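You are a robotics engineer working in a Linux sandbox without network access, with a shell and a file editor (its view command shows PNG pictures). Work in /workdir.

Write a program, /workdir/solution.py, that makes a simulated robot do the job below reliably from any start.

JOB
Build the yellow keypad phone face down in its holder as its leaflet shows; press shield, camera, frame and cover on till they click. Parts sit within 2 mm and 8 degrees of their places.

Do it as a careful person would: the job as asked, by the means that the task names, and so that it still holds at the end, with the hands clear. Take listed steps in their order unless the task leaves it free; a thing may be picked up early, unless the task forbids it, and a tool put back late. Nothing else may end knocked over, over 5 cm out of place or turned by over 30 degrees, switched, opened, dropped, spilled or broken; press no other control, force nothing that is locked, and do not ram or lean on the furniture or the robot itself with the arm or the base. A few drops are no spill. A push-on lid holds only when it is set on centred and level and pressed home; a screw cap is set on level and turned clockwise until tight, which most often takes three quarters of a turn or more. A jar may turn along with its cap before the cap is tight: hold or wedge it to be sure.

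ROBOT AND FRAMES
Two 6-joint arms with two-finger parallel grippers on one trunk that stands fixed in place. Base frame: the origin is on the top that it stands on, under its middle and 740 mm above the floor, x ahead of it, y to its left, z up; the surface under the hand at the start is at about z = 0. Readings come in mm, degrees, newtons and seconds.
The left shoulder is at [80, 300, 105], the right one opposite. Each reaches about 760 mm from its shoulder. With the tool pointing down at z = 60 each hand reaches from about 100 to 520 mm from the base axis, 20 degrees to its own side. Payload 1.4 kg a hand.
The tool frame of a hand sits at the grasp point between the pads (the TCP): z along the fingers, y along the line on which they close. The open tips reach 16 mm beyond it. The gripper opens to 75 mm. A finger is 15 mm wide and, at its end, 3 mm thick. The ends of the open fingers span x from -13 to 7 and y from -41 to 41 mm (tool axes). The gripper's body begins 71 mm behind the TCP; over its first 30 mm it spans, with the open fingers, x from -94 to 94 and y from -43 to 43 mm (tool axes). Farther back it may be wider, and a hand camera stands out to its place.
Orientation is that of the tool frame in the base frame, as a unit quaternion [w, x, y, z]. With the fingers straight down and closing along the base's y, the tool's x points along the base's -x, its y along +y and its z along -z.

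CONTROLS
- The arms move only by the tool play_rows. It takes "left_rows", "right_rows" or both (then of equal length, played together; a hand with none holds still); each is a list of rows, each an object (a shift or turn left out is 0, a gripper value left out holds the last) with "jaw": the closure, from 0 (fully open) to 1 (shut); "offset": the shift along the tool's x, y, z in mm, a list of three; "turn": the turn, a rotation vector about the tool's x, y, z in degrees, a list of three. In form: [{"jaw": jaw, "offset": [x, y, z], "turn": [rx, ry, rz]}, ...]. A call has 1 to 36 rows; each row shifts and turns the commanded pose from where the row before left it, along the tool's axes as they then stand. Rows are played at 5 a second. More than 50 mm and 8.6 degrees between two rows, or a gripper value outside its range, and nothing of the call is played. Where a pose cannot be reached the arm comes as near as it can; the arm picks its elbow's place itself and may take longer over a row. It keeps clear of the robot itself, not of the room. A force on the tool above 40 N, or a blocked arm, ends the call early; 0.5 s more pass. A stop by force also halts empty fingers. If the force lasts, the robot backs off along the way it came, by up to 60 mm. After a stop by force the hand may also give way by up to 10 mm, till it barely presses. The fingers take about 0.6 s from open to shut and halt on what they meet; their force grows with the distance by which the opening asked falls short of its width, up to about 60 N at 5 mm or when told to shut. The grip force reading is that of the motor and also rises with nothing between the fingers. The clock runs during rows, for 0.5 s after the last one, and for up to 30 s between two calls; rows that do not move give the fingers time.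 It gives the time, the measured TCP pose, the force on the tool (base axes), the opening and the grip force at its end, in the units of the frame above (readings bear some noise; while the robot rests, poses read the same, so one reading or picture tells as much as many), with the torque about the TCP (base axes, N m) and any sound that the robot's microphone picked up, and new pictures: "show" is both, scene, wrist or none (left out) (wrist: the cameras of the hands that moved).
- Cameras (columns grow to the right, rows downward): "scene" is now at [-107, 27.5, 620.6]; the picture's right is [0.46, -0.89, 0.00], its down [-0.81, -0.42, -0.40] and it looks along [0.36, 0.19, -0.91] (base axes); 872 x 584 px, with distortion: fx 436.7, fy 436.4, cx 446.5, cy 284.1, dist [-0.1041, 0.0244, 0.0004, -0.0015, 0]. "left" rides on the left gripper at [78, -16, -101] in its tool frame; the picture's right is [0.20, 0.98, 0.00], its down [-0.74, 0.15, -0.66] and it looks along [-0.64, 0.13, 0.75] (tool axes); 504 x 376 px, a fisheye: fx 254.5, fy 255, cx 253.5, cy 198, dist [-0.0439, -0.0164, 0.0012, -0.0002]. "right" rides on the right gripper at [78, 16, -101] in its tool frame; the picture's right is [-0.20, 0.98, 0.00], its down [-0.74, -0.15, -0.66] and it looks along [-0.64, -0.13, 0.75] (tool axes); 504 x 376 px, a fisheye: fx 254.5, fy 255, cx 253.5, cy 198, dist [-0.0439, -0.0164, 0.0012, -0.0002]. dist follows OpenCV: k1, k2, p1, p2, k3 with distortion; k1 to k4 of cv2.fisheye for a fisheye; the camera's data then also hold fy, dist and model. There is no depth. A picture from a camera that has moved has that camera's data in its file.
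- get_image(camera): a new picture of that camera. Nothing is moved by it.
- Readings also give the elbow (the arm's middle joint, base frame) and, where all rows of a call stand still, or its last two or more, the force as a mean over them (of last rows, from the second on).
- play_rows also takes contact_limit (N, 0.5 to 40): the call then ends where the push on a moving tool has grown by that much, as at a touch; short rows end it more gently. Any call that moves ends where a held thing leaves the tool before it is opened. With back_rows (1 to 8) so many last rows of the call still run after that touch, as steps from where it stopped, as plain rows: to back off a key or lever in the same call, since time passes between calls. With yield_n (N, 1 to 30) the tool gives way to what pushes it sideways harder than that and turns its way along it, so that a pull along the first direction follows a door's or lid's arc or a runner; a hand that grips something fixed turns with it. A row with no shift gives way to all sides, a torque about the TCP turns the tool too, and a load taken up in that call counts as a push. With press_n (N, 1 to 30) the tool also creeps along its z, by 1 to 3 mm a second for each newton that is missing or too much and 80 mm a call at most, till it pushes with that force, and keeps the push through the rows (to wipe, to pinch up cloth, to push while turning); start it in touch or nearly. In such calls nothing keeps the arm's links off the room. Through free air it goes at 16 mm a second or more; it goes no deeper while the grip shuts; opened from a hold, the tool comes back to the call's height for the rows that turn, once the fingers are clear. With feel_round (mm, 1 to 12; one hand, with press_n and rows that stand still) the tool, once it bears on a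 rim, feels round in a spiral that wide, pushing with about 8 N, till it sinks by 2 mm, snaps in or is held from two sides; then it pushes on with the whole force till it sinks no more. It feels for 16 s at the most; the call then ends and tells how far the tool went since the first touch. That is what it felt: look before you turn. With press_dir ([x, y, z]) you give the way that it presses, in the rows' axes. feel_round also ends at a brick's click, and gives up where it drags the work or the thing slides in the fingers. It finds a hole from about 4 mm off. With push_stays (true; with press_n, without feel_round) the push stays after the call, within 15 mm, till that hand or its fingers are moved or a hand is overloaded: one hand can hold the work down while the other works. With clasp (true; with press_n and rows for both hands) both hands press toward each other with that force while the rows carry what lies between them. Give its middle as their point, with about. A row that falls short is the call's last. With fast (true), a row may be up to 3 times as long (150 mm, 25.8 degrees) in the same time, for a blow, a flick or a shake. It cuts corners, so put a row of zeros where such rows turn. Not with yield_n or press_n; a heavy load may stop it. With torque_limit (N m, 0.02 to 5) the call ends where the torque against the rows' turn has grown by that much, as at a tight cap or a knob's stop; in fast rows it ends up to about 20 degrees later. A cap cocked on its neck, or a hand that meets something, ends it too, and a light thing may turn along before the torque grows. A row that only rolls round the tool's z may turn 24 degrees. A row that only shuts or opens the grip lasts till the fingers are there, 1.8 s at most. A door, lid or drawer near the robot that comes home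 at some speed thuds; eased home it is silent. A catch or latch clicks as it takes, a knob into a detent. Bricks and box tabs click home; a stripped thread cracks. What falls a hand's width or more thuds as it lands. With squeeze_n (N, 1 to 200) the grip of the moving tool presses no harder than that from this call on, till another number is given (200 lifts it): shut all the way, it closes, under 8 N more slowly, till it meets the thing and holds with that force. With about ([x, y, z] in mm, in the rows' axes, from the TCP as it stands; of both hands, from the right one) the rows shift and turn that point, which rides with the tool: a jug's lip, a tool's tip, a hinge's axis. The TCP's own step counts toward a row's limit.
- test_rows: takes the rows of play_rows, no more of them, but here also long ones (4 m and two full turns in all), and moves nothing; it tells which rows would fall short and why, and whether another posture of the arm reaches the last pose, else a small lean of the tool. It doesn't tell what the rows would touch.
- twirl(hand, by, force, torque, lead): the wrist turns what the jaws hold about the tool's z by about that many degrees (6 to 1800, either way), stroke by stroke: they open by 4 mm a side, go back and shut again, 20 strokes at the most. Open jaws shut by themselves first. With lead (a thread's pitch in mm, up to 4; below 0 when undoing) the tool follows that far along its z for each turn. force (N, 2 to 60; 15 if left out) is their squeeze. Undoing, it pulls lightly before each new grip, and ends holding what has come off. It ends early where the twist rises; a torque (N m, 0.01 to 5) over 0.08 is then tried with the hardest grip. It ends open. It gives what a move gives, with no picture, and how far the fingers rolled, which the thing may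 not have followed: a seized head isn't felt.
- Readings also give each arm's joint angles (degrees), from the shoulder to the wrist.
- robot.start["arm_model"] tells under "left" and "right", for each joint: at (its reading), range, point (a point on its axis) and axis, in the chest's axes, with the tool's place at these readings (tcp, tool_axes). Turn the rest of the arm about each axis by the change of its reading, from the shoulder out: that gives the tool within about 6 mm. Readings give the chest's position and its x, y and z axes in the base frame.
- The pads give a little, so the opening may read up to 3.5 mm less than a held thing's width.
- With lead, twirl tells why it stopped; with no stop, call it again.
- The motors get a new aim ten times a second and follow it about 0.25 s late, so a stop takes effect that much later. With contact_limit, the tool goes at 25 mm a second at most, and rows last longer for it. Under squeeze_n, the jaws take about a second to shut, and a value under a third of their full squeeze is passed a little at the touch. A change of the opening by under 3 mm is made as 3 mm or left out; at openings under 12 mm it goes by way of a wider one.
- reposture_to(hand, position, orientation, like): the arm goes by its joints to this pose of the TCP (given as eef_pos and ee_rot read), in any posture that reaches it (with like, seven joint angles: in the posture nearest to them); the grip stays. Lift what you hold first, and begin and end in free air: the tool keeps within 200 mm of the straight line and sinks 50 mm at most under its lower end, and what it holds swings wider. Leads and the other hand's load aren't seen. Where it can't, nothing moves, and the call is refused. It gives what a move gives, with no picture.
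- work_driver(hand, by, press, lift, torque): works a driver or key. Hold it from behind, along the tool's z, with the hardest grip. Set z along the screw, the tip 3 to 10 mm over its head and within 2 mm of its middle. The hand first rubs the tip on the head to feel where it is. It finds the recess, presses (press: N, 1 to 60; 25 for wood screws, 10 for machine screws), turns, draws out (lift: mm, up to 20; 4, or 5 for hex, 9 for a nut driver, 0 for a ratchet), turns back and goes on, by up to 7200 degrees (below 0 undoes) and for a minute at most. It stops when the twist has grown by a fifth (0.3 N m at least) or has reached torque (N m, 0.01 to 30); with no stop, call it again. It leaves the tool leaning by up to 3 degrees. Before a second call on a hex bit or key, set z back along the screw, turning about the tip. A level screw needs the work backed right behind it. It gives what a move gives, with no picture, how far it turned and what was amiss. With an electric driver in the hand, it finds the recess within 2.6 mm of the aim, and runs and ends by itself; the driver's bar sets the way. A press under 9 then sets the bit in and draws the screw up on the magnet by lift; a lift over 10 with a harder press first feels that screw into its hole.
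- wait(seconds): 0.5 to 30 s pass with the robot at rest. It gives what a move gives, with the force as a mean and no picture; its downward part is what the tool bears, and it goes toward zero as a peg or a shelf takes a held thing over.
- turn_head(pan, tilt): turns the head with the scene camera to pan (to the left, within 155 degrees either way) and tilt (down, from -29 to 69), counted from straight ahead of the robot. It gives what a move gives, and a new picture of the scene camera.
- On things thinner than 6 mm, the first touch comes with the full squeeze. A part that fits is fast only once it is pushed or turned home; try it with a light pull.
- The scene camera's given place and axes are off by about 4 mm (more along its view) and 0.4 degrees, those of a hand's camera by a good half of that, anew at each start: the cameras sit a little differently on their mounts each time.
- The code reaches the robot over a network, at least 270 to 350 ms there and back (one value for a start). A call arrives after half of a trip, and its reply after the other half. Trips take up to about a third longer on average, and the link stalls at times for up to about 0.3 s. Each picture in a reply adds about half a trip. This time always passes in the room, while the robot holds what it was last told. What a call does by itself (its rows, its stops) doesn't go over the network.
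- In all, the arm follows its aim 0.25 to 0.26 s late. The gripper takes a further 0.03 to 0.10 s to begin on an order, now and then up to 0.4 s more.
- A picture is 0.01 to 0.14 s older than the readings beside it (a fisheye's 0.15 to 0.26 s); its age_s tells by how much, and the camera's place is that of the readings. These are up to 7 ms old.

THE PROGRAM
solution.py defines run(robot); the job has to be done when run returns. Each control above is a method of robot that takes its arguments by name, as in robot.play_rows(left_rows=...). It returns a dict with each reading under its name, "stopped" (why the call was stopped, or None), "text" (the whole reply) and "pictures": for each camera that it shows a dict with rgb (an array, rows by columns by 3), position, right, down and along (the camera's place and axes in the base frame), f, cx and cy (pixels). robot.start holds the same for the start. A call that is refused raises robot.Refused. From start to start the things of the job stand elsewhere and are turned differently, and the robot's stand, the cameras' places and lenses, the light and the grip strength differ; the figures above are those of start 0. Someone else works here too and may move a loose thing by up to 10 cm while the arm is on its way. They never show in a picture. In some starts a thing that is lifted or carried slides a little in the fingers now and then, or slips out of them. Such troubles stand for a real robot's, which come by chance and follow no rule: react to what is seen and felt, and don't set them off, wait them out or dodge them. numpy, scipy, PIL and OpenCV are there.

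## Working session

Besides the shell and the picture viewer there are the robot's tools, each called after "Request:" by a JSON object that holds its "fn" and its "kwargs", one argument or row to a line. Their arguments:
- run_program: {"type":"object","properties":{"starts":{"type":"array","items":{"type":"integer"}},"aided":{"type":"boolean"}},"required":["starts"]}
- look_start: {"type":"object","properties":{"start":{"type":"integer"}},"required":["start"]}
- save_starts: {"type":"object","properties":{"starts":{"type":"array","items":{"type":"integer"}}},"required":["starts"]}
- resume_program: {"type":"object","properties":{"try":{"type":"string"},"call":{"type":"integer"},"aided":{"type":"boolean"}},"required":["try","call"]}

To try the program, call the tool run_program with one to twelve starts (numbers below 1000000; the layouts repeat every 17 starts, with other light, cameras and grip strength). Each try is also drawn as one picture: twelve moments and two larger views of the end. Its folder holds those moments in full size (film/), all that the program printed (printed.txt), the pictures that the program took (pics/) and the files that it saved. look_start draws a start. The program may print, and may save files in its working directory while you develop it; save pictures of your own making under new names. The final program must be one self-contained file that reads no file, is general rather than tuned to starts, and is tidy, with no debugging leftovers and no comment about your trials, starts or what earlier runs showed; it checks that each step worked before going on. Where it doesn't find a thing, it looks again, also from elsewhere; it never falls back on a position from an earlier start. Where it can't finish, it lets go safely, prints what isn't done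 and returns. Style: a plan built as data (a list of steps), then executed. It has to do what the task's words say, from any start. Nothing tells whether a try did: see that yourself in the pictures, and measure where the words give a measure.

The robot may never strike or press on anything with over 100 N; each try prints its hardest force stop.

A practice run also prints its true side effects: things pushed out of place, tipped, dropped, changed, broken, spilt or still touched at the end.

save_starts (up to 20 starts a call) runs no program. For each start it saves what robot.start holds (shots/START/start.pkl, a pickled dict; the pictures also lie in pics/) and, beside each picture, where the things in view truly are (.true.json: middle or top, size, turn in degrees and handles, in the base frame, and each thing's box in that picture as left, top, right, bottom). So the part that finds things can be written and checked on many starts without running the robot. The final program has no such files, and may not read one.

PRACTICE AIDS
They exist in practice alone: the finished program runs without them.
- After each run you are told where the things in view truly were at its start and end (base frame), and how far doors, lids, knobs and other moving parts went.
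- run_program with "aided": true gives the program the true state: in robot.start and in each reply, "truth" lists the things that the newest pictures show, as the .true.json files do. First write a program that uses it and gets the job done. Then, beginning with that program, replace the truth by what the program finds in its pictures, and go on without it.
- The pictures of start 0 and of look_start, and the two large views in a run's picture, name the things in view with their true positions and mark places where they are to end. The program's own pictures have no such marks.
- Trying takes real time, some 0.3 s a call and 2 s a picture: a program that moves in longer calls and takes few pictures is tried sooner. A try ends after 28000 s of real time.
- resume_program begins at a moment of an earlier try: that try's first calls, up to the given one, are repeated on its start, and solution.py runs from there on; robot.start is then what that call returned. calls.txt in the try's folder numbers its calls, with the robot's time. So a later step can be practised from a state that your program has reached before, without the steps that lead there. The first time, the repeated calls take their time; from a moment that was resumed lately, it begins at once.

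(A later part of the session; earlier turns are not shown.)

```bash
cd /workdir/runs; for s in 4 26 1; do grep TRIAL 033_start$s/lines.txt | cut -d' ' -f3- | sed "s/\.0\([],]\)/\1/g; s/$/ s$s/" | awk '{$2="";$3="";$4="";$5="";print}' | sed 's/| moved.*\]//; s/  */ /g'; done | sort -s -k1,2
```

```text
x 0.30 off 0.01 | e0.4 w24.7 f3.1 z[13, 15] t1 > w24.2 f11.3 z[13, 14] t1 s4
x 0.30 off -0.13 | e0.2 w25.0 f0.1 z[13, 14] t0 > w24.7 f10.5 z[13, 14] t0 s4
x 0.30 off 0.78 | e0.4 w24.7 f2.2 z[15, 20] t10 > w24.2 f10.3 z[15, 20] t10 s4
x 0.30 off -0.13 | e0.2 w25.0 f1.0 z[13, 14] t0 > w24.4 f10.0 z[13, 14] t0 s4
x 0.30 off -0.35 | e0.4 w24.7 f2.5 z[13, 15] t3 > w24.2 f10.2 z[13, 15] t3 s4
x 0.30 off -0.49 | e0.2 w25.2 f0.1 z[13, 14] t0 > w24.2 f11.7 z[13, 14] t0 s4
x 0.30 off 0.17 | e0.4 w24.7 f2.9 z[13, 16] t5 > w24.4 f10.9 z[13, 16] t5 s4
x 0.30 off -0.06 | e0.2 w24.7 f2.9 z[13, 14] t0 > w24.2 f10.7 z[13, 14] t0 s4
x 0.30 off -0.06 | e0.4 w24.7 f2.9 z[13, 14] t0 > w24.4 f10.5 z[13, 14] t0 s4
x 0.30 off -0.06 | e0.2 w24.7 f3.7 z[13, 14] t0 > w24.2 f10.3 z[13, 14] t0 s4
x 0.30 off -0.03 | e0.3 w25.2 f0.1 z[13, 14] t0 > w24.3 f11.4 z[13, 14] t0 s26
x 0.30 off -0.06 | e0.3 w24.8 f3.5 z[13, 14] t0 > w24.5 f9.4 z[13, 14] t0 s26
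x 0.30 off -0.07 | e0.5 w24.8 f2.0 z[13, 14] t0 > w24.5 f9.3 z[13, 14] t0 s26
x 0.30 off -0.08 | e0.3 w24.8 f2.8 z[13, 14] t0 > w24.5 f8.8 z[13, 14] t0 s26
x 0.30 off -0.07 | e0.3 w24.8 f3.3 z[13, 14] t0 > w24.5 f9.4 z[13, 14] t0 s26
x 0.30 off 0.39 | e0.3 w24.7 f2.9 z[13, 16] t5 > w24.5 f9.3 z[13, 16] t5 s26
x 0.30 off -0.07 | e0.3 w24.8 f3.5 z[13, 14] t0 > w24.5 f9.6 z[13, 14] t0 s26
x 0.30 off -0.08 | e0.3 w24.8 f3.6 z[13, 14] t0 > w24.3 f10.5 z[13, 14] t0 s26
x 0.30 off -0.10 | e0.3 w24.8 f3.0 z[13, 14] t0 > w24.3 f11.0 z[13, 14] t0 s26
x 0.30 off 0.28 | e0.3 w24.7 f2.0 z[13, 17] t7 > w24.1 f8.5 z[13, 17] t7 s26
x 0.30 off -0.10 | e-0.4 w25.0 f1.7 z[13, 14] t1 > w24.3 f9.7 z[13, 14] t1 s1
x 0.30 off -0.18 | e0.3 w25.0 f0.2 z[13, 14] t0 > w24.3 f11.1 z[13, 14] t0 s1
x 0.30 off -0.08 | e0.3 w24.6 f3.0 z[13, 14] t1 > w24.3 f11.0 z[13, 14] t1 s1
x 0.30 off -0.12 | e0.3 w25.0 f2.4 z[13, 14] t1 > w24.3 f10.4 z[13, 14] t1 s1
x 0.30 off -0.15 | e0.3 w25.3 f0.1 z[13, 14] t0 > w24.3 f10.8 z[13, 14] t0 s1
x 0.30 off -0.40 | e-0.1 w25.0 f0.4 z[13, 14] t2 > w24.3 f10.0 z[13, 15] t2 s1
x 0.30 off -0.18 | e0.3 w24.6 f3.7 z[13, 14] t0 > w24.3 f11.5 z[13, 14] t0 s1
x 0.30 off -0.17 | e0.3 w24.6 f3.5 z[13, 14] t1 > w24.3 f10.6 z[13, 14] t1 s1
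x 0.30 off 0.03 | e0.3 w25.0 f2.4 z[13, 15] t4 > w24.3 f9.3 z[13, 15] t4 s1
x 0.30 off -0.18 | e0.3 w24.6 f3.6 z[13, 14] t0 > w24.3 f11.3 z[13, 14] t0 s1
x 1.00 off 0.70 | e0.1 w23.4 f56.1 z[13, 18] t10 > w23.9 f14.4 z[13, 18] t10 s4
x 1.00 off 0.08 | e0.4 w24.4 f5.4 z[13, 18] t9 > w24.2 f10.5 z[13, 18] t9 s4
x 1.00 off -0.21 | e0.1 w23.9 f56.5 z[13, 14] t1 > w24.2 f15.1 z[13, 14] t1 s4
x 1.00 off 0.45 | e0.1 w23.9 f14.4 z[14, 17] t5 > w23.9 f14.2 z[14, 17] t5 s4
x 1.00 off 0.00 | e0.1 w23.7 f57.0 z[13, 14] t1 > w24.2 f14.5 z[13, 14] t1 s4
x 1.00 off -0.41 | e0.1 w23.7 f56.3 z[13, 15] t4 > w24.2 f14.4 z[13, 15] t4 s4
x 1.00 off -0.08 | e0.1 w23.7 f56.8 z[13, 14] t1 > w24.2 f14.7 z[13, 14] t1 s4
x 1.00 off -0.05 | e0.1 w23.7 f57.0 z[13, 14] t0 > w24.2 f14.7 z[13, 14] t0 s4
x 1.00 off -0.06 | e0.1 w23.7 f57.0 z[13, 14] t0 > w24.2 f14.2 z[13, 14] t0 s4
x 1.00 off -0.07 | e0.1 w23.7 f56.9 z[13, 14] t0 > w24.2 f14.7 z[13, 14] t0 s4
x 1.00 off -0.11 | e0.0 w23.6 f54.4 z[13, 15] t3 > w24.1 f14.2 z[13, 15] t2 s26
x 1.00 off -0.07 | e0.2 w23.6 f54.5 z[13, 14] t0 > w24.1 f14.3 z[13, 14] t0 s26
x 1.00 off -0.08 | e0.2 w23.6 f54.6 z[13, 14] t0 > w24.1 f13.7 z[13, 14] t0 s26
x 1.00 off -0.07 | e0.0 w23.6 f54.4 z[13, 14] t0 > w24.1 f13.9 z[13, 14] t0 s26
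x 1.00 off -0.07 | e0.2 w23.6 f54.5 z[13, 14] t0 > w24.1 f13.9 z[13, 14] t0 s26
x 1.00 off -0.11 | e0.2 w23.6 f54.3 z[13, 15] t2 > w24.1 f14.3 z[13, 15] t2 s26
x 1.00 off -0.10 | e0.2 w23.8 f54.3 z[13, 14] t1 > w24.1 f14.0 z[13, 14] t1 s26
x 1.00 off -0.08 | e0.2 w23.8 f53.4 z[13, 14] t0 > w24.1 f13.8 z[13, 14] t0 s26
x 1.00 off -0.08 | e0.0 w23.8 f54.7 z[13, 14] t0 > w24.1 f14.1 z[13, 14] t0 s26
x 1.00 off -0.13 | e0.0 w23.6 f54.7 z[13, 15] t2 > w24.1 f14.1 z[13, 15] t2 s26
x 1.00 off -0.16 | e0.3 w23.7 f56.9 z[13, 14] t0 > w24.3 f15.2 z[13, 14] t0 s1
x 1.00 off 0.31 | e0.0 w23.4 f55.6 z[13, 16] t6 > w24.0 f14.6 z[13, 16] t6 s1
x 1.00 off 0.13 | e0.0 w23.7 f57.3 z[13, 15] t3 > w24.3 f14.8 z[13, 15] t3 s1
x 1.00 off -0.16 | e0.0 w23.7 f56.7 z[13, 14] t0 > w24.3 f15.2 z[13, 14] t0 s1
x 1.00 off -0.16 | e0.0 w23.7 f56.6 z[13, 14] t0 > w24.3 f14.4 z[13, 14] t0 s1
x 1.00 off -0.53 | e0.0 w24.0 f13.9 z[13, 16] t5 > w24.0 f13.9 z[13, 16] t5 s1
x 1.00 off -0.17 | e0.0 w23.7 f57.1 z[13, 14] t0 > w24.3 f14.7 z[13, 14] t0 s1
x 1.00 off -0.17 | e0.0 w23.7 f56.5 z[13, 14] t0 > w24.3 f14.9 z[13, 14] t0 s1
x 1.00 off -0.19 | e0.3 w23.7 f57.2 z[13, 14] t0 > w24.3 f14.6 z[13, 14] t0 s1
x 1.00 off -0.07 | e0.0 w23.7 f56.4 z[13, 16] t5 > w24.0 f14.2 z[13, 16] t5 s1
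y 0.30 off -0.22 | e-0.2 w14.8 f2.1 z[13, 14] t2 > w14.3 f10.6 z[13, 14] t2 s4
y 0.30 off -0.02 | e0.3 w15.1 f0.1 z[13, 14] t0 > w14.3 f10.7 z[13, 14] t0 s4
y 0.30 off -0.05 | e0.3 w14.8 f2.6 z[13, 14] t0 > w14.3 f11.1 z[13, 14] t0 s4
y 0.30 off -0.03 | e0.3 w15.1 f0.0 z[13, 14] t0 > w14.3 f11.9 z[13, 14] t0 s4
y 0.30 off -0.04 | e0.3 w15.1 f0.0 z[13, 14] t0 > w14.3 f11.1 z[13, 14] t0 s4
y 0.30 off -0.31 | e0.3 w15.1 f0.0 z[13, 14] t0 > w14.3 f10.6 z[13, 14] t0 s4
y 0.30 off -0.02 | e0.3 w15.1 f0.1 z[13, 14] t0 > w14.3 f11.5 z[13, 14] t0 s4
y 0.30 off -0.00 | e0.3 w14.8 f2.5 z[13, 14] t0 > w14.3 f9.6 z[13, 14] t0 s4
y 0.30 off 0.01 | e0.3 w15.1 f0.0 z[13, 14] t0 > w14.3 f12.5 z[13, 14] t0 s4
y 0.30 off -0.00 | e0.3 w15.1 f0.0 z[13, 14] t0 > w14.3 f10.0 z[13, 14] t0 s4
y 0.30 off -0.49 | e0.1 w15.0 f0.1 z[13, 15] t5 > w14.5 f8.7 z[13, 15] t5 s26
y 0.30 off 0.01 | e0.3 w15.1 f0.0 z[13, 14] t0 > w14.5 f9.5 z[13, 14] t0 s26
y 0.30 off -0.03 | e0.5 w14.8 f2.4 z[13, 14] t0 > w14.5 f8.5 z[13, 14] t0 s26
y 0.30 off -0.01 | e0.3 w15.1 f0.0 z[13, 14] t0 > w14.3 f11.5 z[13, 14] t0 s26
y 0.30 off -0.03 | e0.3 w14.8 f3.2 z[13, 14] t0 > w14.3 f10.0 z[13, 14] t0 s26
y 0.30 off 0.05 | e0.1 w15.0 f0.0 z[13, 14] t0 > w14.5 f8.3 z[13, 14] t0 s26
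y 0.30 off -0.03 | e-0.6 w14.8 f2.4 z[13, 15] t3 > w14.5 f9.4 z[13, 15] t3 s26
y 0.30 off 0.13 | e0.3 w15.1 f0.0 z[13, 14] t0 > w14.3 f12.4 z[13, 14] t1 s26
y 0.30 off -0.04 | e0.3 w14.8 f3.3 z[13, 14] t0 > w14.5 f9.7 z[13, 14] t0 s26
y 0.30 off -0.04 | e0.5 w14.8 f2.3 z[13, 14] t0 > w14.5 f9.0 z[13, 14] t0 s26
y 0.30 off 0.11 | e0.3 w15.0 f3.5 z[13, 15] t3 > w14.7 f11.4 z[13, 15] t3 s1
y 0.30 off -0.13 | e-0.3 w15.0 f2.1 z[13, 14] t0 > w14.4 f11.1 z[13, 14] t0 s1
y 0.30 off -0.13 | e-0.3 w15.0 f2.2 z[13, 14] t1 > w14.7 f10.7 z[13, 14] t1 s1
y 0.30 off -0.15 | e-0.3 w15.0 f2.5 z[13, 14] t0 > w14.7 f10.0 z[13, 14] t0 s1
y 0.30 off -0.10 | e-0.3 w15.0 f2.6 z[13, 14] t0 > w14.7 f10.0 z[13, 14] t0 s1
y 0.30 off -0.08 | e0.3 w14.7 f3.2 z[13, 14] t2 > w14.4 f10.5 z[13, 14] t2 s1
y 0.30 off -0.02 | e0.3 w15.0 f0.1 z[13, 14] t0 > w14.4 f11.9 z[13, 14] t0 s1
y 0.30 off -0.12 | e0.3 w14.7 f3.7 z[13, 14] t0 > w14.4 f11.2 z[13, 14] t0 s1
y 0.30 off -0.12 | e0.3 w15.4 f0.0 z[13, 14] t0 > w14.4 f10.2 z[13, 14] t0 s1
y 0.30 off -0.10 | e0.3 w15.4 f0.0 z[13, 14] t0 > w14.4 f10.5 z[13, 14] t0 s1
y 1.00 off -0.03 | e0.2 w13.8 f55.6 z[13, 14] t2 > w14.3 f15.0 z[13, 14] t2 s4
y 1.00 off -0.06 | e0.0 w13.8 f55.4 z[13, 14] t2 > w14.3 f15.1 z[13, 14] t2 s4
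y 1.00 off -0.05 | e0.2 w13.8 f55.6 z[13, 14] t0 > w14.3 f15.3 z[13, 14] t0 s4
y 1.00 off -0.04 | e0.2 w13.8 f55.7 z[13, 14] t0 > w14.3 f14.4 z[13, 14] t0 s4
y 1.00 off -0.04 | e0.0 w13.8 f55.2 z[13, 14] t0 > w14.3 f14.0 z[13, 14] t0 s4
y 1.00 off 0.06 | e0.0 w13.8 f55.9 z[13, 15] t3 > w14.3 f14.7 z[13, 15] t3 s4
y 1.00 off 0.09 | e0.2 w13.8 f55.9 z[13, 14] t3 > w14.3 f14.5 z[13, 14] t3 s4
y 1.00 off -0.00 | e0.2 w13.8 f55.6 z[13, 14] t0 > w14.3 f14.7 z[13, 14] t0 s4
y 1.00 off 0.00 | e0.0 w13.8 f55.8 z[13, 14] t0 > w14.3 f15.0 z[13, 14] t0 s4
y 1.00 off -0.01 | e0.2 w13.8 f55.7 z[13, 14] t0 > w14.3 f14.6 z[13, 14] t0 s4
y 1.00 off -0.01 | e0.3 w13.8 f52.6 z[13, 14] t2 > w14.3 f13.6 z[13, 14] t2 s26
y 1.00 off -0.06 | e0.0 w13.8 f52.7 z[13, 14] t3 > w14.3 f13.6 z[13, 14] t2 s26
y 1.00 off -0.03 | e0.1 w13.8 f52.9 z[13, 14] t2 > w14.3 f13.9 z[13, 14] t2 s26
y 1.00 off -0.03 | e0.1 w13.8 f53.1 z[13, 14] t0 > w14.3 f13.6 z[13, 14] t0 s26
y 1.00 off -0.03 | e0.1 w13.8 f53.0 z[13, 14] t0 > w14.3 f14.1 z[13, 14] t0 s26
y 1.00 off -0.52 | e0.1 w13.4 f52.9 z[13, 16] t9 > w13.9 f14.0 z[13, 16] t9 s26
y 1.00 off -0.04 | e0.1 w13.8 f53.1 z[13, 14] t2 > w14.3 f13.8 z[13, 14] t2 s26
y 1.00 off 0.00 | e0.1 w13.8 f52.8 z[13, 14] t0 > w14.3 f13.4 z[13, 14] t0 s26
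y 1.00 off -0.04 | e0.0 w13.8 f53.3 z[13, 14] t0 > w14.3 f13.4 z[13, 14] t0 s26
y 1.00 off -0.04 | e0.1 w13.8 f52.6 z[13, 14] t0 > w14.3 f13.7 z[13, 14] t0 s26
y 1.00 off -0.21 | e0.4 w14.7 f7.0 z[13, 15] t3 > w14.7 f11.0 z[13, 15] t3 s1
y 1.00 off -0.15 | e0.4 w14.7 f6.7 z[13, 14] t0 > w14.7 f11.0 z[13, 14] t0 s1
y 1.00 off -0.12 | e0.4 w14.7 f7.2 z[13, 14] t0 > w14.7 f10.4 z[13, 14] t0 s1
y 1.00 off -0.10 | e0.4 w14.7 f6.3 z[13, 14] t0 > w14.7 f11.5 z[13, 14] t0 s1
y 1.00 off -0.11 | e0.4 w14.7 f7.6 z[13, 14] t0 > w14.7 f11.4 z[13, 14] t0 s1
y 1.00 off 0.14 | e0.1 w13.8 f55.1 z[13, 15] t3 > w14.4 f15.2 z[13, 14] t3 s1
y 1.00 off -0.04 | e0.1 w13.8 f54.3 z[13, 14] t2 > w14.1 f14.2 z[13, 14] t2 s1
y 1.00 off -0.11 | e0.1 w13.8 f55.8 z[13, 14] t0 > w14.1 f15.0 z[13, 14] t0 s1
y 1.00 off -0.10 | e0.1 w13.8 f55.4 z[13, 14] t0 > w14.1 f14.7 z[13, 14] t0 s1
y 1.00 off -0.10 | e0.1 w13.8 f55.8 z[13, 14] t0 > w14.1 f14.3 z[13, 14] t0 s1
```

```bash
cd /workdir/runs; f(){ echo "== $1"; grep -v "   see" 029_start$1/lines.txt | awk -F'[][]' -v a=$2 -v b=$3 '$2>=a && $2<=b' | grep -v scout | cut -c1-200; }; f 24 335 400; f 27 100 130; f 27 255 357; f 29 228 262
```

```text
== 24
[348] right motor kind (1, 270, 0) hold [ -1.5    0.     3.46  23.49  -0.   178.46] open 27 clear 0.30 to board [-16.   33.1   1.1   0.    0.    0. ] tip 0.00 cost 42.80
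[351]   pick err [0.65 0.45 0.32 2.36 1.07 0.54]
[352] TROUBLE the fingers did not close on the motor
[357]  confirm motor 0.79 [379.09 -14.49  29.41   0.04   0.16  89.84] 0.15 3 [[379.0, -14.0, 31.0], [29.0, 34.0], -91.0, 0]
[357]   way motor 1.22 [1.51 0.92 1.22] [35954.97 35897.15 36335.14]
[357]  FOUND motor holder [379.09 -14.49  29.77   0.     0.01  89.84] [[379.0, -14.0, 31.0], [29.0, 34.0], -91.0, 0]
[360] RESULT motor [-0.01 -0.35  0.42  1.78  2.68  0.12] misfit 0.91 3 [[379.0, -14.0, 31.0], [29.0, 34.0], -91.0, 0]
[360] ===== fit lamp
[363]  confirm lamp 0.82 [447.48   7.56  -0.16   0.08   0.17  51.55] 0.18 3 [[446.0, 8.0, 2.0], [0.0, 4.0], -40.0, 0]
[366]  confirm lamp 0.81 [446.78   7.89   0.14   7.74   2.37  52.56] 7.81 3 [[446.0, 8.0, 2.0], [0.0, 4.0], -40.0, 0]
[366]   way lamp 1.16 [1.2  0.96 1.25] [16136.78 16023.83 25010.99]
[366]  FOUND lamp None [446.78   7.89   0.01   0.17   0.05  52.64] [[446.0, 8.0, 2.0], [0.0, 4.0], -40.0, 0]
== 27
[102]  confirm display 0.70 [156.56 265.04   0.81   0.53  -0.05  23.28] 0.53 3 [[156.0, 266.0, 2.0], [0.0, 4.0], 23.0, 0]
[102]  FOUND display None [156.59 265.06   0.03   0.01  -0.    23.29] [[156.0, 266.0, 2.0], [0.0, 4.0], 23.0, 0]
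[106] left display kind (1, 90, 0) hold [0.9  0.   0.95 0.   0.   0.  ] open 64 clear 0.97 to housing rack [129.2   0.3   6.    0.    0.   90. ] tip 0.00 cost 24.80
[110]   feel display 0.53
[110]   pick err [-1.26  0.81 -0.88 -0.19  2.18  0.31]
[112]   in hand [-0.61  0.01 -0.83  0.17  1.43 -0.19] 51.00
[113] TROUBLE the left arm stopped short: out of reach
[128]  confirm display 0.72 [325.49 297.64   5.46  -0.23   0.24 -11.95] 0.34 3 [[325.0, 298.0, 8.0], [6.0, 10.0], -12.0, 0]
[128]  FOUND display housing rack [325.49 297.65   6.25  -0.01   0.01 -11.95] [[325.0, 298.0, 8.0], [6.0, 10.0], -12.0, 0]
[128] left display kind (0, 90, 0) hold [ 0.    0.9   0.95  0.    0.   90.  ] open 54 clear 0.91 to shell [ 0.  21.1  1.6  0.   0.   0. ] tip 0.00 cost 8.02
== 27
[260] RESULT motor [ 0.3  -0.35  0.23 -4.55 -1.89 -0.44] misfit 0.85 3 [[378.0, 186.0, 32.0], [29.0, 35.0], -90.0, 4]
[260] ===== fit lamp
[265]  confirm lamp on its side -0.00 [380.66 184.07  25.12  -0.    -0.06  -1.9 ] 0.06 3 [[228.0, -54.0, 8.0], [6.0, 10.0], -1.0, 0]
[270]  confirm lamp upside down 0.10 [402.77 149.35  29.19   0.09   0.01  72.61] 0.09 3 [[228.0, -54.0, 8.0], [6.0, 10.0], -1.0, 0]
[283]  confirm lamp on its side 0.24 [521.52 383.68  -1.13   0.13   0.04  93.94] 0.12 3 [[228.0, -54.0, 8.0], [6.0, 10.0], -1.0, 0]
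[286]  confirm lamp on its side 0.19 [431.66 170.02  14.63  -0.    -0.01  86.96] 0.01 3 [[228.0, -54.0, 8.0], [6.0, 10.0], -1.0, 0]
[289]  confirm lamp upside down 0.04 [531.87 241.6   12.86  26.88  20.69  67.07] 31.95 3 [[228.0, -54.0, 8.0], [6.0, 10.0], -1.0, 0]
[298]  confirm lamp 0.35 [227.66 -55.39   6.54  -0.03  -0.12  -4.61] 0.13 3 [[228.0, -54.0, 8.0], [6.0, 10.0], -1.0, 0]
[301]  confirm lamp 0.62 [227.82 -55.84   7.31   0.01  -0.29  -0.54] 0.29 3 [[228.0, -54.0, 8.0], [6.0, 10.0], -1.0, 0]
[301]   way lamp -0.03 [-0.16  0.2  -0.02] [119154.79  64644.41  97133.79]
[301]  FOUND lamp upside down small rack [227.83 -55.82   6.4    0.    -0.01  -0.54] [[228.0, -54.0, 8.0], [6.0, 10.0], -1.0, 0]
[301] right lamp upside down kind (1, 270, -1) hold [ -1.54   0.     4.5  -68.88   0.   166.3 ] open 20 clear 1.29 to small rack [-35.2 -90.1  13.    0.    0.  -45. ] tip 95 cost 77.61
[304]   feel lamp upside down 8.92
[306] TROUBLE the fingers do not get round the lamp upside down
[311]  confirm lamp 0.60 [227.23 -55.39   7.08  -0.02  -0.12  -0.47] 0.12 3 [[228.0, -54.0, 8.0], [6.0, 10.0], -1.0, 0]
[311]   way lamp 0.04 [-0.13  0.09  0.18] [100910.24  90112.3   93353.53]
[311]  FOUND lamp small rack [227.22 -55.36   6.38  -0.    -0.    -0.47] [[228.0, -54.0, 8.0], [6.0, 10.0], -1.0, 0]
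[311] left lamp kind (1, 90, 0) hold [0.9  0.   1.25 0.   0.   0.  ] open 20 clear 1.28 to housing rack [129.2   0.3   6.    0.    0.  180. ] tip 0.00 cost 28.28
[315]   feel lamp -0.66
[319]   pick err [ 0.51 -1.09  0.38 -0.33 -0.13  0.02]
[321]   in hand [ 0.56 -0.01  0.51  0.   -0.4   0.  ] 7.00
[328] left lamp kind (0, 270, 0) hold [ -0.    -0.9    1.25  -0.    -0.   -90.  ] open 20 clear 0.66 to board [-16.   53.2   1.1   0.    0.  180. ] tip 0.00 cost 6.81
[331]   feel lamp -0.62
[331]   pick err [-1.86 -0.14 -0.81 -0.05  0.77  0.82]
[333]   in hand [-2.04  0.03 -1.06  0.    0.78  0.  ] 7.00
[334]   in hand [-2.03  0.03 -1.15  0.    0.66  0.  ] 7.00
[337]   lined [-0.39 -1.57 10.13 -1.46  0.05 -0.02] 1
[338]   down  [ 0.06  0.25  1.18  0.12 -0.3  -0.06] [0.06 0.25] False [-2.4, 1.8, 4.1] [[398.0, 186.0, 34.0], [31.0, 36.0], 90.0, 1]
[339]   lined [-0.15 -0.55  3.43 -0.46 -0.16 -0.05] 0
[340]   down  [-0.07 -0.35  1.14 -0.11 -0.31  0.04] [-0.07 -0.35] False [-1.5, 0.4, 4.1] [[398.0, 186.0, 34.0], [31.0, 36.0], 90.0, 1]
[346]   lined [-0.44 -2.52 10.41 -1.72  0.08  0.08] 5
[347]   down  [ 0.04 -1.18  1.18 -0.27 -0.36  0.1 ] [ 0.04 -1.18] False [-2.0, 0.1, 3.3] [[399.0, 186.0, 34.0], [31.0, 36.0], 90.0, 1]
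[351]   lined [-0.69 -0.86  8.24 -1.32  0.26  0.01] 3
[352]   down  [-0.25  0.1   1.03 -0.11 -0.09  0.05] [-0.25  0.1 ] True [-2.6, 0.6, 3.2] [[398.0, 185.0, 34.0], [31.0, 36.0], 90.0, 1]
== 29
[228]   press 14 [-0.16  0.1  -1.37 -0.35  0.18  0.38] [0.5, -0.3, 14.4] []
[229]   press 20 [-0.07 -0.03 -2.29 -0.42  0.58  0.38] [-0.1, 0.0, 19.3] []
[230]   press 26 [-0.58 -0.42 -4.12 -0.63  0.98  0.35] [1.6, 0.5, 25.2] ['heard: snap']
[232] PRESSED shield True
[232] ===== fit motor
[232] right motor kind (0, 90, 0) hold [ 0.   0.9  1.6  0.   0.  90. ] open 19 clear 8.38 to board [-16.   33.1   1.1   0.    0.    0. ] tip 0.00 cost 8.10
[236]   pick err [-0.88  0.5  -0.06  0.1   0.23  0.07]
[238]   in hand [-1.04  0.    0.62 -0.   -0.17  0.  ] 6.00
[239]   in hand [-1.03  0.01  0.64 -0.   -0.24 -0.01] 6.00
[240] TROUBLE the right arm stopped short: stopped in row 1 (right hand): the held thing left the tool; the commanded pose is now the measured one
[245]  confirm motor on its side 0.68 [ 377.61 -113.76   30.6     0.45    0.16  178.72] 0.30 3 [[377.0, -113.0, 33.0], [29.0, 38.0], 180.0, 90]
[248]  confirm motor on its side 0.65 [ 377.57 -113.83   30.5     1.07    0.3   178.46] 0.72 3 [[377.0, -113.0, 33.0], [29.0, 38.0], 180.0, 90]
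[248]   way motor on its side -0.75 [-0.71 -0.68 -0.79] [ 7909.24  4900.48 15593.07]
[248]  FOUND motor on its side holder [ 377.55 -113.83   29.7    -0.      0.02   -1.54] [[377.0, -113.0, 33.0], [29.0, 38.0], 180.0, 90]
[248] right motor on its side kind (0, 90, 0) hold [ 0.   0.9  3.   0.   0.  90. ] open 27 clear 1.80 to small rack [-35.2 -90.1  13.    0.    0.  -45. ] tip 45 cost 8.37
[251]   feel motor on its side -0.29
[252]   pick err [-0.12  0.5  -0.73 -0.05 -0.06  0.19]
[254]   in hand [-0.36 -0.    0.25 -0.    0.44  0.01] 14.20
```

```bash
cd /workdir/runs; python - <<'E'
import glob,re
for f in sorted(glob.glob('02[89]*/lines.txt')):
    L=[(int(m[1]),m[2]) for l in open(f) if (m:=re.match(r'\[(\d+)\] ===== (.*)',l))]
    print(f[:12],' '.join(f"{a[1].split()[0][0]}{(a[1].split()+[''])[1][:3]}:{b[0]-a[0]}" for a,b in zip(L,L[1:])))
E
```

```text
028_start0/l s:7 t:4 g:12 fshe:15 fear:18 fkey:28 fdis:29 cshe:3 fboa:34 fcam:21 pcam:9 fshi:22 pshi:9 fmot:34 flam:81 fsim:19 fspe:32 cmot:3 ffra:18 pfra:9 fbat:18 fcov:21 pcov:9
028_start14/ s:7 t:5 g:17 fshe:19 fear:19 fkey:18 fdis:46 cshe:3 fboa:18 fcam:44 pcam:9 fshi:36 pshi:9 fmot:24 flam:61 fsim:66 fspe:15 cmot:3 ffra:68 pfra:10 fbat:23 fcov:59 pcov:8
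028_start2/l s:7 t:4 g:12 fshe:15 fear:20 fkey:20 fdis:51 cshe:3 fboa:18 fcam:41 pcam:9 fshi:38 pshi:10 fmot:27 flam:24
028_start4/l s:7 t:5 g:16 fshe:20 fear:23 fkey:21 fdis:53 cshe:3 fboa:41 fcam:23 pcam:7 fshi:28 pshi:8 fmot:40 flam:32 fsim:36 fspe:42 cmot:3 ffra:18 pfra:11 fbat:20 fcov:27 pcov:9
029_start20/ s:7 t:5 g:18 fshe:18 fear:23 fkey:19 fdis:23 cshe:3 fboa:46 fcam:23 pcam:9 fshi:25 pshi:9 fmot:19 flam:55 fsim:17 fspe:17 cmot:3 ffra:30 pfra:9 fbat:15 fcov:36 pcov:9
029_start22/ s:7 t:5 g:18 fshe:19 fear:24 fkey:22 fdis:28 cshe:3 fboa:32 fcam:25 pcam:10 fshi:52 pshi:9 fmot:16 flam:60 fsim:18 fspe:20 cmot:3 ffra:41 pfra:10 fbat:19 fcov:53 pcov:8
029_start23/ s:7 t:5 g:11 fshe:19 fear:37 fkey:18 fdis:35 cshe:3 fboa:36 fcam:18 pcam:8 fshi:27 pshi:8 fmot:51 flam:44 fsim:40 fspe:43 cmot:3 ffra:56 pfra:9 fbat:18 fcov:49 pcov:9
029_start24/ s:7 t:5 g:15 fshe:19 fear:24 fkey:23 fdis:25 cshe:3 fboa:20 fcam:26 pcam:8 fshi:40 pshi:10 fmot:135 flam:67
029_start26/ s:7 t:5 g:19 fshe:19 fear:21 fkey:18 fdis:49 cshe:3 fboa:50 fcam:24 pcam:7 fshi:34 pshi:8 fmot:22 flam:36 fsim:36 fspe:23 cmot:3 ffra:24 pfra:11 fbat:17 fcov:24 pcov:9
029_start27/ s:7 t:4 g:14 fshe:17 fear:23 fkey:21 fdis:58 cshe:3 fboa:30 fcam:17 pcam:8 fshi:24 pshi:10 fmot:24 flam:98 fsim:46 fspe:20 cmot:3 ffra:20 pfra:10 fbat:21 fcov:22 pcov:10
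029_start28/ s:7 t:5 g:17 fshe:15 fear:25 fkey:17 fdis:39 cshe:3 fboa:37 fcam:21 pcam:8 fshi:25 pshi:7 fmot:99 flam:61 fsim:18 fspe:44 cmot:3 ffra:26 pfra:10 fbat:19 fcov:22 pcov:9
029_start29/ s:7 t:5 g:26 fshe:17 fear:21 fkey:20 fdis:48 cshe:3 fboa:20 fcam:23 pcam:8 fshi:25 pshi:9 fmot:56 flam:23
```

```bash
cd /workdir/dev; cat mk.sh; wc -l src/*.py; cat src/e_things.py
```

```text
#!/bin/bash
cd /workdir/dev; python - "$@" <<'PY'
import glob,sys
open('../solution.py','w').write('\n\n'.join(open(f).read() for f in sorted(glob.glob('src/*.py'))+sys.argv[1:]))
PY
python -m py_compile ../solution.py
grep -q "^def run" ../solution.py || echo NO RUN; python -m pyflakes ../solution.py 2>/dev/null | head
    16 src/0_head.py
    75 src/a_geom.py
    70 src/b_shape.py
   317 src/c_vision.py
    65 src/d_chain.py
   236 src/e_things.py
    93 src/f_map.py
   234 src/g_hand.py
   120 src/h_sight.py
   133 src/i_bench.py
   240 src/j_find.py
   185 src/k_moves.py
   181 src/l_parts.py
   215 src/m_job.py
  2180 total
# ---------------------------------------------------------------- the things of the job
# Each thing's frame has its origin under its middle, x across the phone and y toward the phone's top.
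# A colour is red, green and blue of the top and, if given, how bright the sides are beside it.


def shell_look():
    base, yellow, floor, ridge = (172, 135, 35, 0.85), (202, 160, 42, 0.73), 1.8, 3.8
    inner = box(0, 0, 53.5, 131.3, 0, floor, base, 6.4)
    look = ring(inner, box(0, -31.8, 41.2, 43.1, 0, floor, base, 0.01))
    look += ring(box(0, 0, 55.9, 134, 0.5, 4.4, yellow, 7.5), inner) + box(0, -64.6, 16.3, 1.3, floor, 5.1, yellow)
    look += box(0, 21.8, 35.7, 44.5, floor, floor, (24, 23, 19)) + box(0, 55.9, 9.3, 1.8, floor, floor, (113, 77, 9))
    for side in (-1, 1):
        for y in (57.3, -60.3):
            look += disc(18.1 * side, y, 4.4, floor, 5.8, yellow)
            if side * y > 0:
                look += disc(18.1 * side, y, 2.8, 6, 8.6, (157, 137, 82))
        for y in (36.2, -42.0):
            look += box(25.5 * side, y, 0.9, 9.9, floor, 5.9, yellow)
    for y, width, length, leg in ((55.8, 16, 8, 2.5), (21.1, 42, 52, 6.0), (-31.8, 45, 47, 6.1)):
        look += guides(0, y, width + 1.3, length + 1.1, leg, leg, 0.7, floor, ridge, yellow)
    return look


def board_look():
    gold, black, top, leg = (215, 190, 85), (17, 28, 19), 1.5, 2.5
    look = box(0, 0, 48.0, 125, 0.6, top, (55, 108, 66, 0.8)) + box(7.0, 33.2, 11.8, 9.6, top, 2.5, (44, 50, 40))
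    for x, y, width, length in ((-16.0, 53.0, 8, 8), (0, 53.1, 9, 9), (-16.1, 33.1, 7, 15), (1.9, -52.0, 22, 15), (7.0, 33.1, 26, 18)):
        look += guides(x, y, width + 0.8, length + 0.9, leg, leg, 1.1, top, 2.9, black) + box(x, y, 4.2, 4.3, top, top, gold)
    look += guides(0, -9.9, 26.4, 15.9, 4.3, 3.9, 1.4, top, 2.8, (169, 198, 156))
    for x in (-7.1, 0):
        for row in (-1, 0, 1):
            look += box(x, -9.9 + 3.0 * row, 2.2, 1.6, top, top, gold)
    for x, y in ((18.0, 56.8), (-18.1, -60.3)):
        look += disc(x, y, 4.3, top, top, gold) + disc(x, y, 3.5, top, top, (121, 126, 87))
    return look


def frame_look():
    grey, deck, rim, top = (74, 76, 74, 0.8), (61, 63, 59, 0.55), 4.9, 9.1
    look = ring(box(0, 0, 56.4, 134, 0.7, rim, grey, 7.9), box(0, -8.9, 50.0, 60.4, 0, rim, grey, 0.01))
    look += box(0, 18.0, 50, 7.8, 4, 5.3, deck) + box(0, -35.2, 50, 7.3, 4, 5.2, deck)
    for edge, way in ((21.4, 1), (-38.3, -1)):
        (outline, *rest), = box(0, 0, 51.7, 129.7, rim, top, grey, 5.6)
        cut = outline[:, 1] * way < 0
        outline[cut] = np.c_[np.sign(outline[cut, 0]) * outline[:, 0].max(), np.full(cut.sum(), edge)]
        look.append((outline, *rest))
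    look += guides(0, -8.7, 38.9, 57.5, 7.7, 8.3, 1.1, 5, 7.8, deck)
    for column in (-1, 0, 1):
        look += box(9.6 + 3.5 * column, 21.2, 1.6, 1.0, 5.6, 8.6, (224, 198, 84))
    for column in range(-2, 3):
        look += box(1.9 + 4.0 * column, -51.7, 0.6, 10.1, top, top, (31, 33, 31))
    return look + disc(-16.2, 53.9, 6.3, top, top, (220, 220, 175)) + disc(0, 53.9, 7.9, top, top, (69, 69, 65))


def cover_look():
    top = 7.3
    look = box(0, 0, 56.0, 134, 0.6, top, (203, 160, 41, 0.78), 8.0)
    for column in range(-2, 3):
        look += box(2.0 + 4.0 * column, -51.8, 0.4, 9.9, top, top, (24, 18, 8))
    return look + disc(-16.1, 53.6, 6.1, top, top, (210, 208, 175)) + disc(0, 53.6, 7.8, top, top, (22, 22, 19))


def keypad_look():
    rubber, dark, top = (211, 208, 198, 0.5), (30, 30, 26), 5.8
    look = box(0, 0, 45.1, 46.9, 2.2, top, rubber) + disc(0, 15.8, 11.7, top, top, dark) + disc(0, 15.7, 6.3, top, top, rubber)
    for column, row in itertools.product((-1, 0, 1), range(4)):
        look += disc(12.6 * column, 5.7 - 7.5 * row, 3.9, top, top, dark)
    return look


def display_look():
    top = 4.1
    return (box(0, 0, 41.9, 51.9, 1.8, top, (159, 157, 152, 0.6))
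            + box(0, -17.5, 21.8, 17.4, top, top, (195, 105, 35)) + box(0, -10.9, 15.9, 3.5, top, top, (150, 108, 36)))


def shield_look():
    top = 4.5
    look = box(0, 0, 25.8, 17.7, 3.7, top, (162, 162, 158, 1.2))
    for column, row in itertools.product(range(-2, 3), range(-1, 2)):
        look += disc(4.0 * column, 4.0 * row, 1.0, top, top, (19, 16, 8))
    return look


def battery_look():
    ink, top = (172, 207, 166), 5.5
    look = box(0, 0, 37.7, 55.8, 1.2, top, (60, 128, 76, 0.55)) + box(0, 25.8, 38, 4.7, top, top, (26, 26, 21))
    for column in (-1, 0, 1):
        look += box(9.5 + 3.6 * column, 27.0, 2.5, 3.5, top, top, (205, 180, 78))
    return look + box(0, 2.2, 16.4, 2.7, top, top, ink) + box(0, -1.8, 29.3, 2.7, top, top, ink)


def sim_look():
    outline, top = np.array([(25, 15), (-25, 15), (-25, -15), (19.3, -15), (25, -9.4)]) / 2, 1.4
    return [(outline, 0, top, (200, 196, 180, 0.83))] + box(-7.7, 0, 7.2, 12.6, top, top, (92, 51, 103))


def earpiece_look():
    top = 4.2
    return box(0, 0, 15.8, 7.7, 0.8, top, (70, 94, 148, 0.7)) + box(0, 0, 9.0, 5.4, top, top + 0.4, (195, 195, 184))


def camera_look():
    top = 4.3
    return box(0, 0, 8.7, 8.8, 0.5, top, (44, 41, 36, 0.9)) + disc(0, 0, 4.5, top, top + 0.3, (44, 50, 76))


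def motor_look():
    top = 5.25
    return box(0, 0, 6.4, 14.5, 0.9, top, (150, 60, 46, 0.75)) + box(0, 0, 4.1, 8.7, top, top + 0.4, (185, 181, 167))


def lamp_look():
    top = 4.4
    return box(0, 0, 7.8, 7.8, 0.5, top, (179, 175, 155, 0.8)) + disc(0, 0, 5.1, top, top + 0.3, (189, 166, 60, 1))


def speaker_look():
    top, ring_top = 4.5, 5.4
    return (box(0, 0, 21.3, 14.4, 1.0, top, (50, 46, 40, 0.8)) + disc(0, 0, 12.4, top, ring_top, (176, 145, 68))
            + disc(0, 0, 6.9, ring_top, ring_top, (77, 72, 58)))


def holder_look():
    steel, bright = (184, 186, 186, 0.26), (193, 193, 193, 0.46)
    outline = 0, 0, 68.1, 146.3
    look = box(*outline, 0, 22, (47, 61, 76, 1)) + box(*outline, 22, 22, steel) + box(0, 71.3, 17.2, 4.7, 22, 22, (130, 48, 42))
    look += guides(0, 0, 59.3, 136.7, 21.2, 20.9, 2.6, 22, 26.2, bright)
    for side in (-1, 1):
        look += box(0, 85.2 * side, 23.2, 21.2, 0, 3.6, steel) + disc(0, 86.1 * side, 8.3, 2, 5.8, bright)
    return look


def housing_rack_look():
    look = box(0, 0, 340, 159.5, 0.3, 6, (172, 153, 120, 0.62))
    for side in (-1, 1):
        look += box(0, 44.0 * side, 330.4, 5.9, 6, 13, (195, 175, 138, 0.6))
    return look


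def small_rack_look():
    look = box(0, 0, 135.5, 270, 1.0, 6, (172, 153, 120, 0.59))
    for part in PARTS.values():
        if part.rack == SMALL:
            look += box(*part.slot, part.size[0] * 4 / 5, part.size[1] * 4 / 5, 6, RACK_TOP, (154, 138, 109, 0.6))
    return look


def standing_look(look, length, thickness, height):
    """The look of a part that stands on a long side, with its top facing -y."""
    (body, _, _, colour), *marks = moved(look, 0, 0, 0, 90 * (np.ptp(look[0][0][:, 0]) < length - 2))
    prisms = box(0, 0, np.ptp(body[:, 0]), thickness + 0.4, 0, np.ptp(body[:, 1]), (*colour[:3], 0.9))
    for outline, _, _, colour in marks:
        (x, z), (width, span) = outline.mean(0) + (0, height / 2), np.ptp(outline, axis=0) * (1 if len(outline) == 4 else 0.9)
        prisms += panel(x, -thickness / 2 - 0.2, width, z - span / 2, z + span / 2, (*colour[:3], 0.9))
    return prisms


def overturned_look(look):
    """The look of a part that lies upside down."""
    outline, low, high, colour = look[0]
    return [(outline, min(low, 0.8), high, colour)]


@dataclass
class Part:
    size: tuple             # width, length and height of what the fingers take hold of
    look: list
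    tips: tuple             # least and greatest height of the finger ends over its underside when it is held
    grips: str = "x"        # the axes along which the fingers may close to put it in its seat, best first
    rack: str = None        # the rack that has a slot for it
    slot: tuple = None
    host: str = None        # what it goes into
    seat: tuple = None
    depth: float = 1.6      # how high over its seat it is when it, or the fingers, meet the guides
    play: float = 0.5       # how far it can shift in its seat
    room: float = 75.0      # the most that the fingers may open round it in its seat
    proud: float = 0.0      # how high it sits until it has clicked
    same: int = 360         # the least turn after which it is the same again
    squeeze: float = 20.0
    give: float = 3.5       # the most that the pads give in a sound grip: they give more on a bare corner
    spots: tuple = ()       # where to press it home


RACK_TOP = 13.0
BIG, SMALL = "housing rack", "small rack"
PARTS = {
    "shell": Part((56, 134, 4.8), shell_look(), (0.5, 2.8), "x", BIG, (129.2, 0.3), "holder", (0, 0, 22), 2.5, play=1.0),
    "earpiece": Part((16, 8, 3.7), earpiece_look(), (0.8, 2.2), "x", SMALL, (42.1, -111.8), "shell", (0, 55.9, 1.6), room=23, same=180),
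    "keypad": Part((45, 47, 5.3), keypad_look(), (1.8, 3.6), "y", SMALL, (-35.2, -90.1), "shell", (0, -31.9, 0.2), room=56),
    "display": Part((42, 52, 3.6), display_look(), (0.0, 1.9), "x", SMALL, (-35.2, -7.9), "shell", (0, 21.1, 1.6), room=45.5),
    "board": Part((48, 125, 1.3), board_look(), (-1.5, -0.2), "x", BIG, (43, 0.3), "shell", (0, -0.1, 6.15), 2.5),
    "camera": Part((9, 9, 3.6), camera_look(), (0.8, 2.1), "x", SMALL, (42.1, -36.8), "board", (0, 53.2, 1.1), room=15, proud=1.1, same=90,
                   spots=((0, 0, 3.9),)),
    "shield": Part((26, 18, 3.6), shield_look(), (0.0, 1.8), "yx", SMALL, (42.1, -76), "board", (7, 33.2, 1.2), proud=1.2, same=180,
                   spots=((0, 0, 3.6),)),
    "motor": Part((7, 15, 4.2), motor_look(), (0.8, 2.4), "xy", SMALL, (42.1, 38.5), "board", (-16, 33.1, 1.1), same=180),
    "lamp": Part((8, 8, 3.5), lamp_look(), (0.6, 1.9), "x", SMALL, (42.1, 0.3), "board", (-16, 53.2, 1.1), room=15, same=90),
    "sim": Part((25, 15, 0.8), sim_look(), (-3.0, -1.8), "yx", SMALL, (42.1, 116.6), "board", (0, -10, 1.1), 3.0,
                squeeze=12, give=1.1),
    "speaker": Part((22, 15, 4), speaker_look(), (0.3, 2.2), "yx", SMALL, (42.1, 78.6), "board", (2, -52, 1.1), same=180),
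    "frame": Part((56, 134, 5), frame_look(), (0.5, 2.8), "x", BIG, (-43.4, 0.2), "shell", (0, -0.1, 4.3), 2.0, proud=1.0,
                  spots=((0, 26, 8.9), (0, -44, 8.9))),
    "battery": Part((38, 56, 4.9), battery_look(), (0.3, 2.8), "x", SMALL, (-35.2, 78.6), "frame", (0, -9, 4.9), 3.3),
    "cover": Part((56, 134, 7), cover_look(), (1.0, 4.0), "x", BIG, (-129.4, 0.2), "frame", (0, 0, 5.0), 3.0, proud=1.2,
                  spots=((0, 0, 7), (0, 40, 7), (0, -40, 7))),
}
SIDE, OVER = " on its side", " upside down"
for small in ("earpiece", "camera", "shield", "motor", "lamp", "speaker"):
    level = PARTS[small]
    standing = max(level.size[:2]), level.size[2], min(level.size[:2])
    long_axes = "".join(axis for axis, size in zip("xy", level.size) if size == standing[0])
    PARTS[small + SIDE] = Part(standing, standing_look(level.look, *standing), standing[2] / 2 + np.array([-1.5, 0.5]))
    PARTS[small + OVER] = Part(level.size, overturned_look(level.look), level.tips, long_axes, same=level.same)
LOOKS = {name: part.look for name, part in PARTS.items()}
LOOKS.update({"holder": holder_look(), BIG: housing_rack_look(), SMALL: small_rack_look()})
FIXTURES = ("holder", BIG, SMALL)
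RACK_HALVES = {BIG: [(85, 0, 0), (-85, 0, 0)], SMALL: [(0, -65, 0), (0, 65, 0)]}

# A finger's cross-sections: height over its end, near and far edge, inner and outer face.
FINGER_SECTIONS = np.array([(1.8, -6.4, 4.6, 0, 2.6), (4.8, -6.3, 7.5, 0, 3.35), (9.8, -6.2, 12.2, 0.1, 4.3),
                            (17.8, -6.2, 19.6, 0.3, 5.6), (29.8, -6.4, 30, 0.9, 7.8), (43.8, -6.4, 41.5, 1.7, 13.7),
                            (57.8, -6, 52, 2.7, 21), (73.8, -6, 52, 2.7, 27)])
PALM = np.array([(x, y, z) for x in (10, 45) for y in (-52, 52) for z in (70, 125)], float)


def finger_section(height, width, side):
    """The corners of one finger's cross-section, in the hand's frame."""
    near, far, inner, outer = (np.interp(height, FINGER_SECTIONS[:, 0], column) for column in FINGER_SECTIONS.T[1:])
    corners = np.array([(near, inner), (far, inner), (far, outer), (near, outer)]) + (0, width / 2)
    return (corners * (1, side))[::side]


def fingers_look(width):
    return [(finger_section(height + 0.5, width, side), height, height + 1, (42, 42, 43, 1))
            for side in (-1, 1) for height in FINGER_SECTIONS[0, 0] + np.arange(50)]
```

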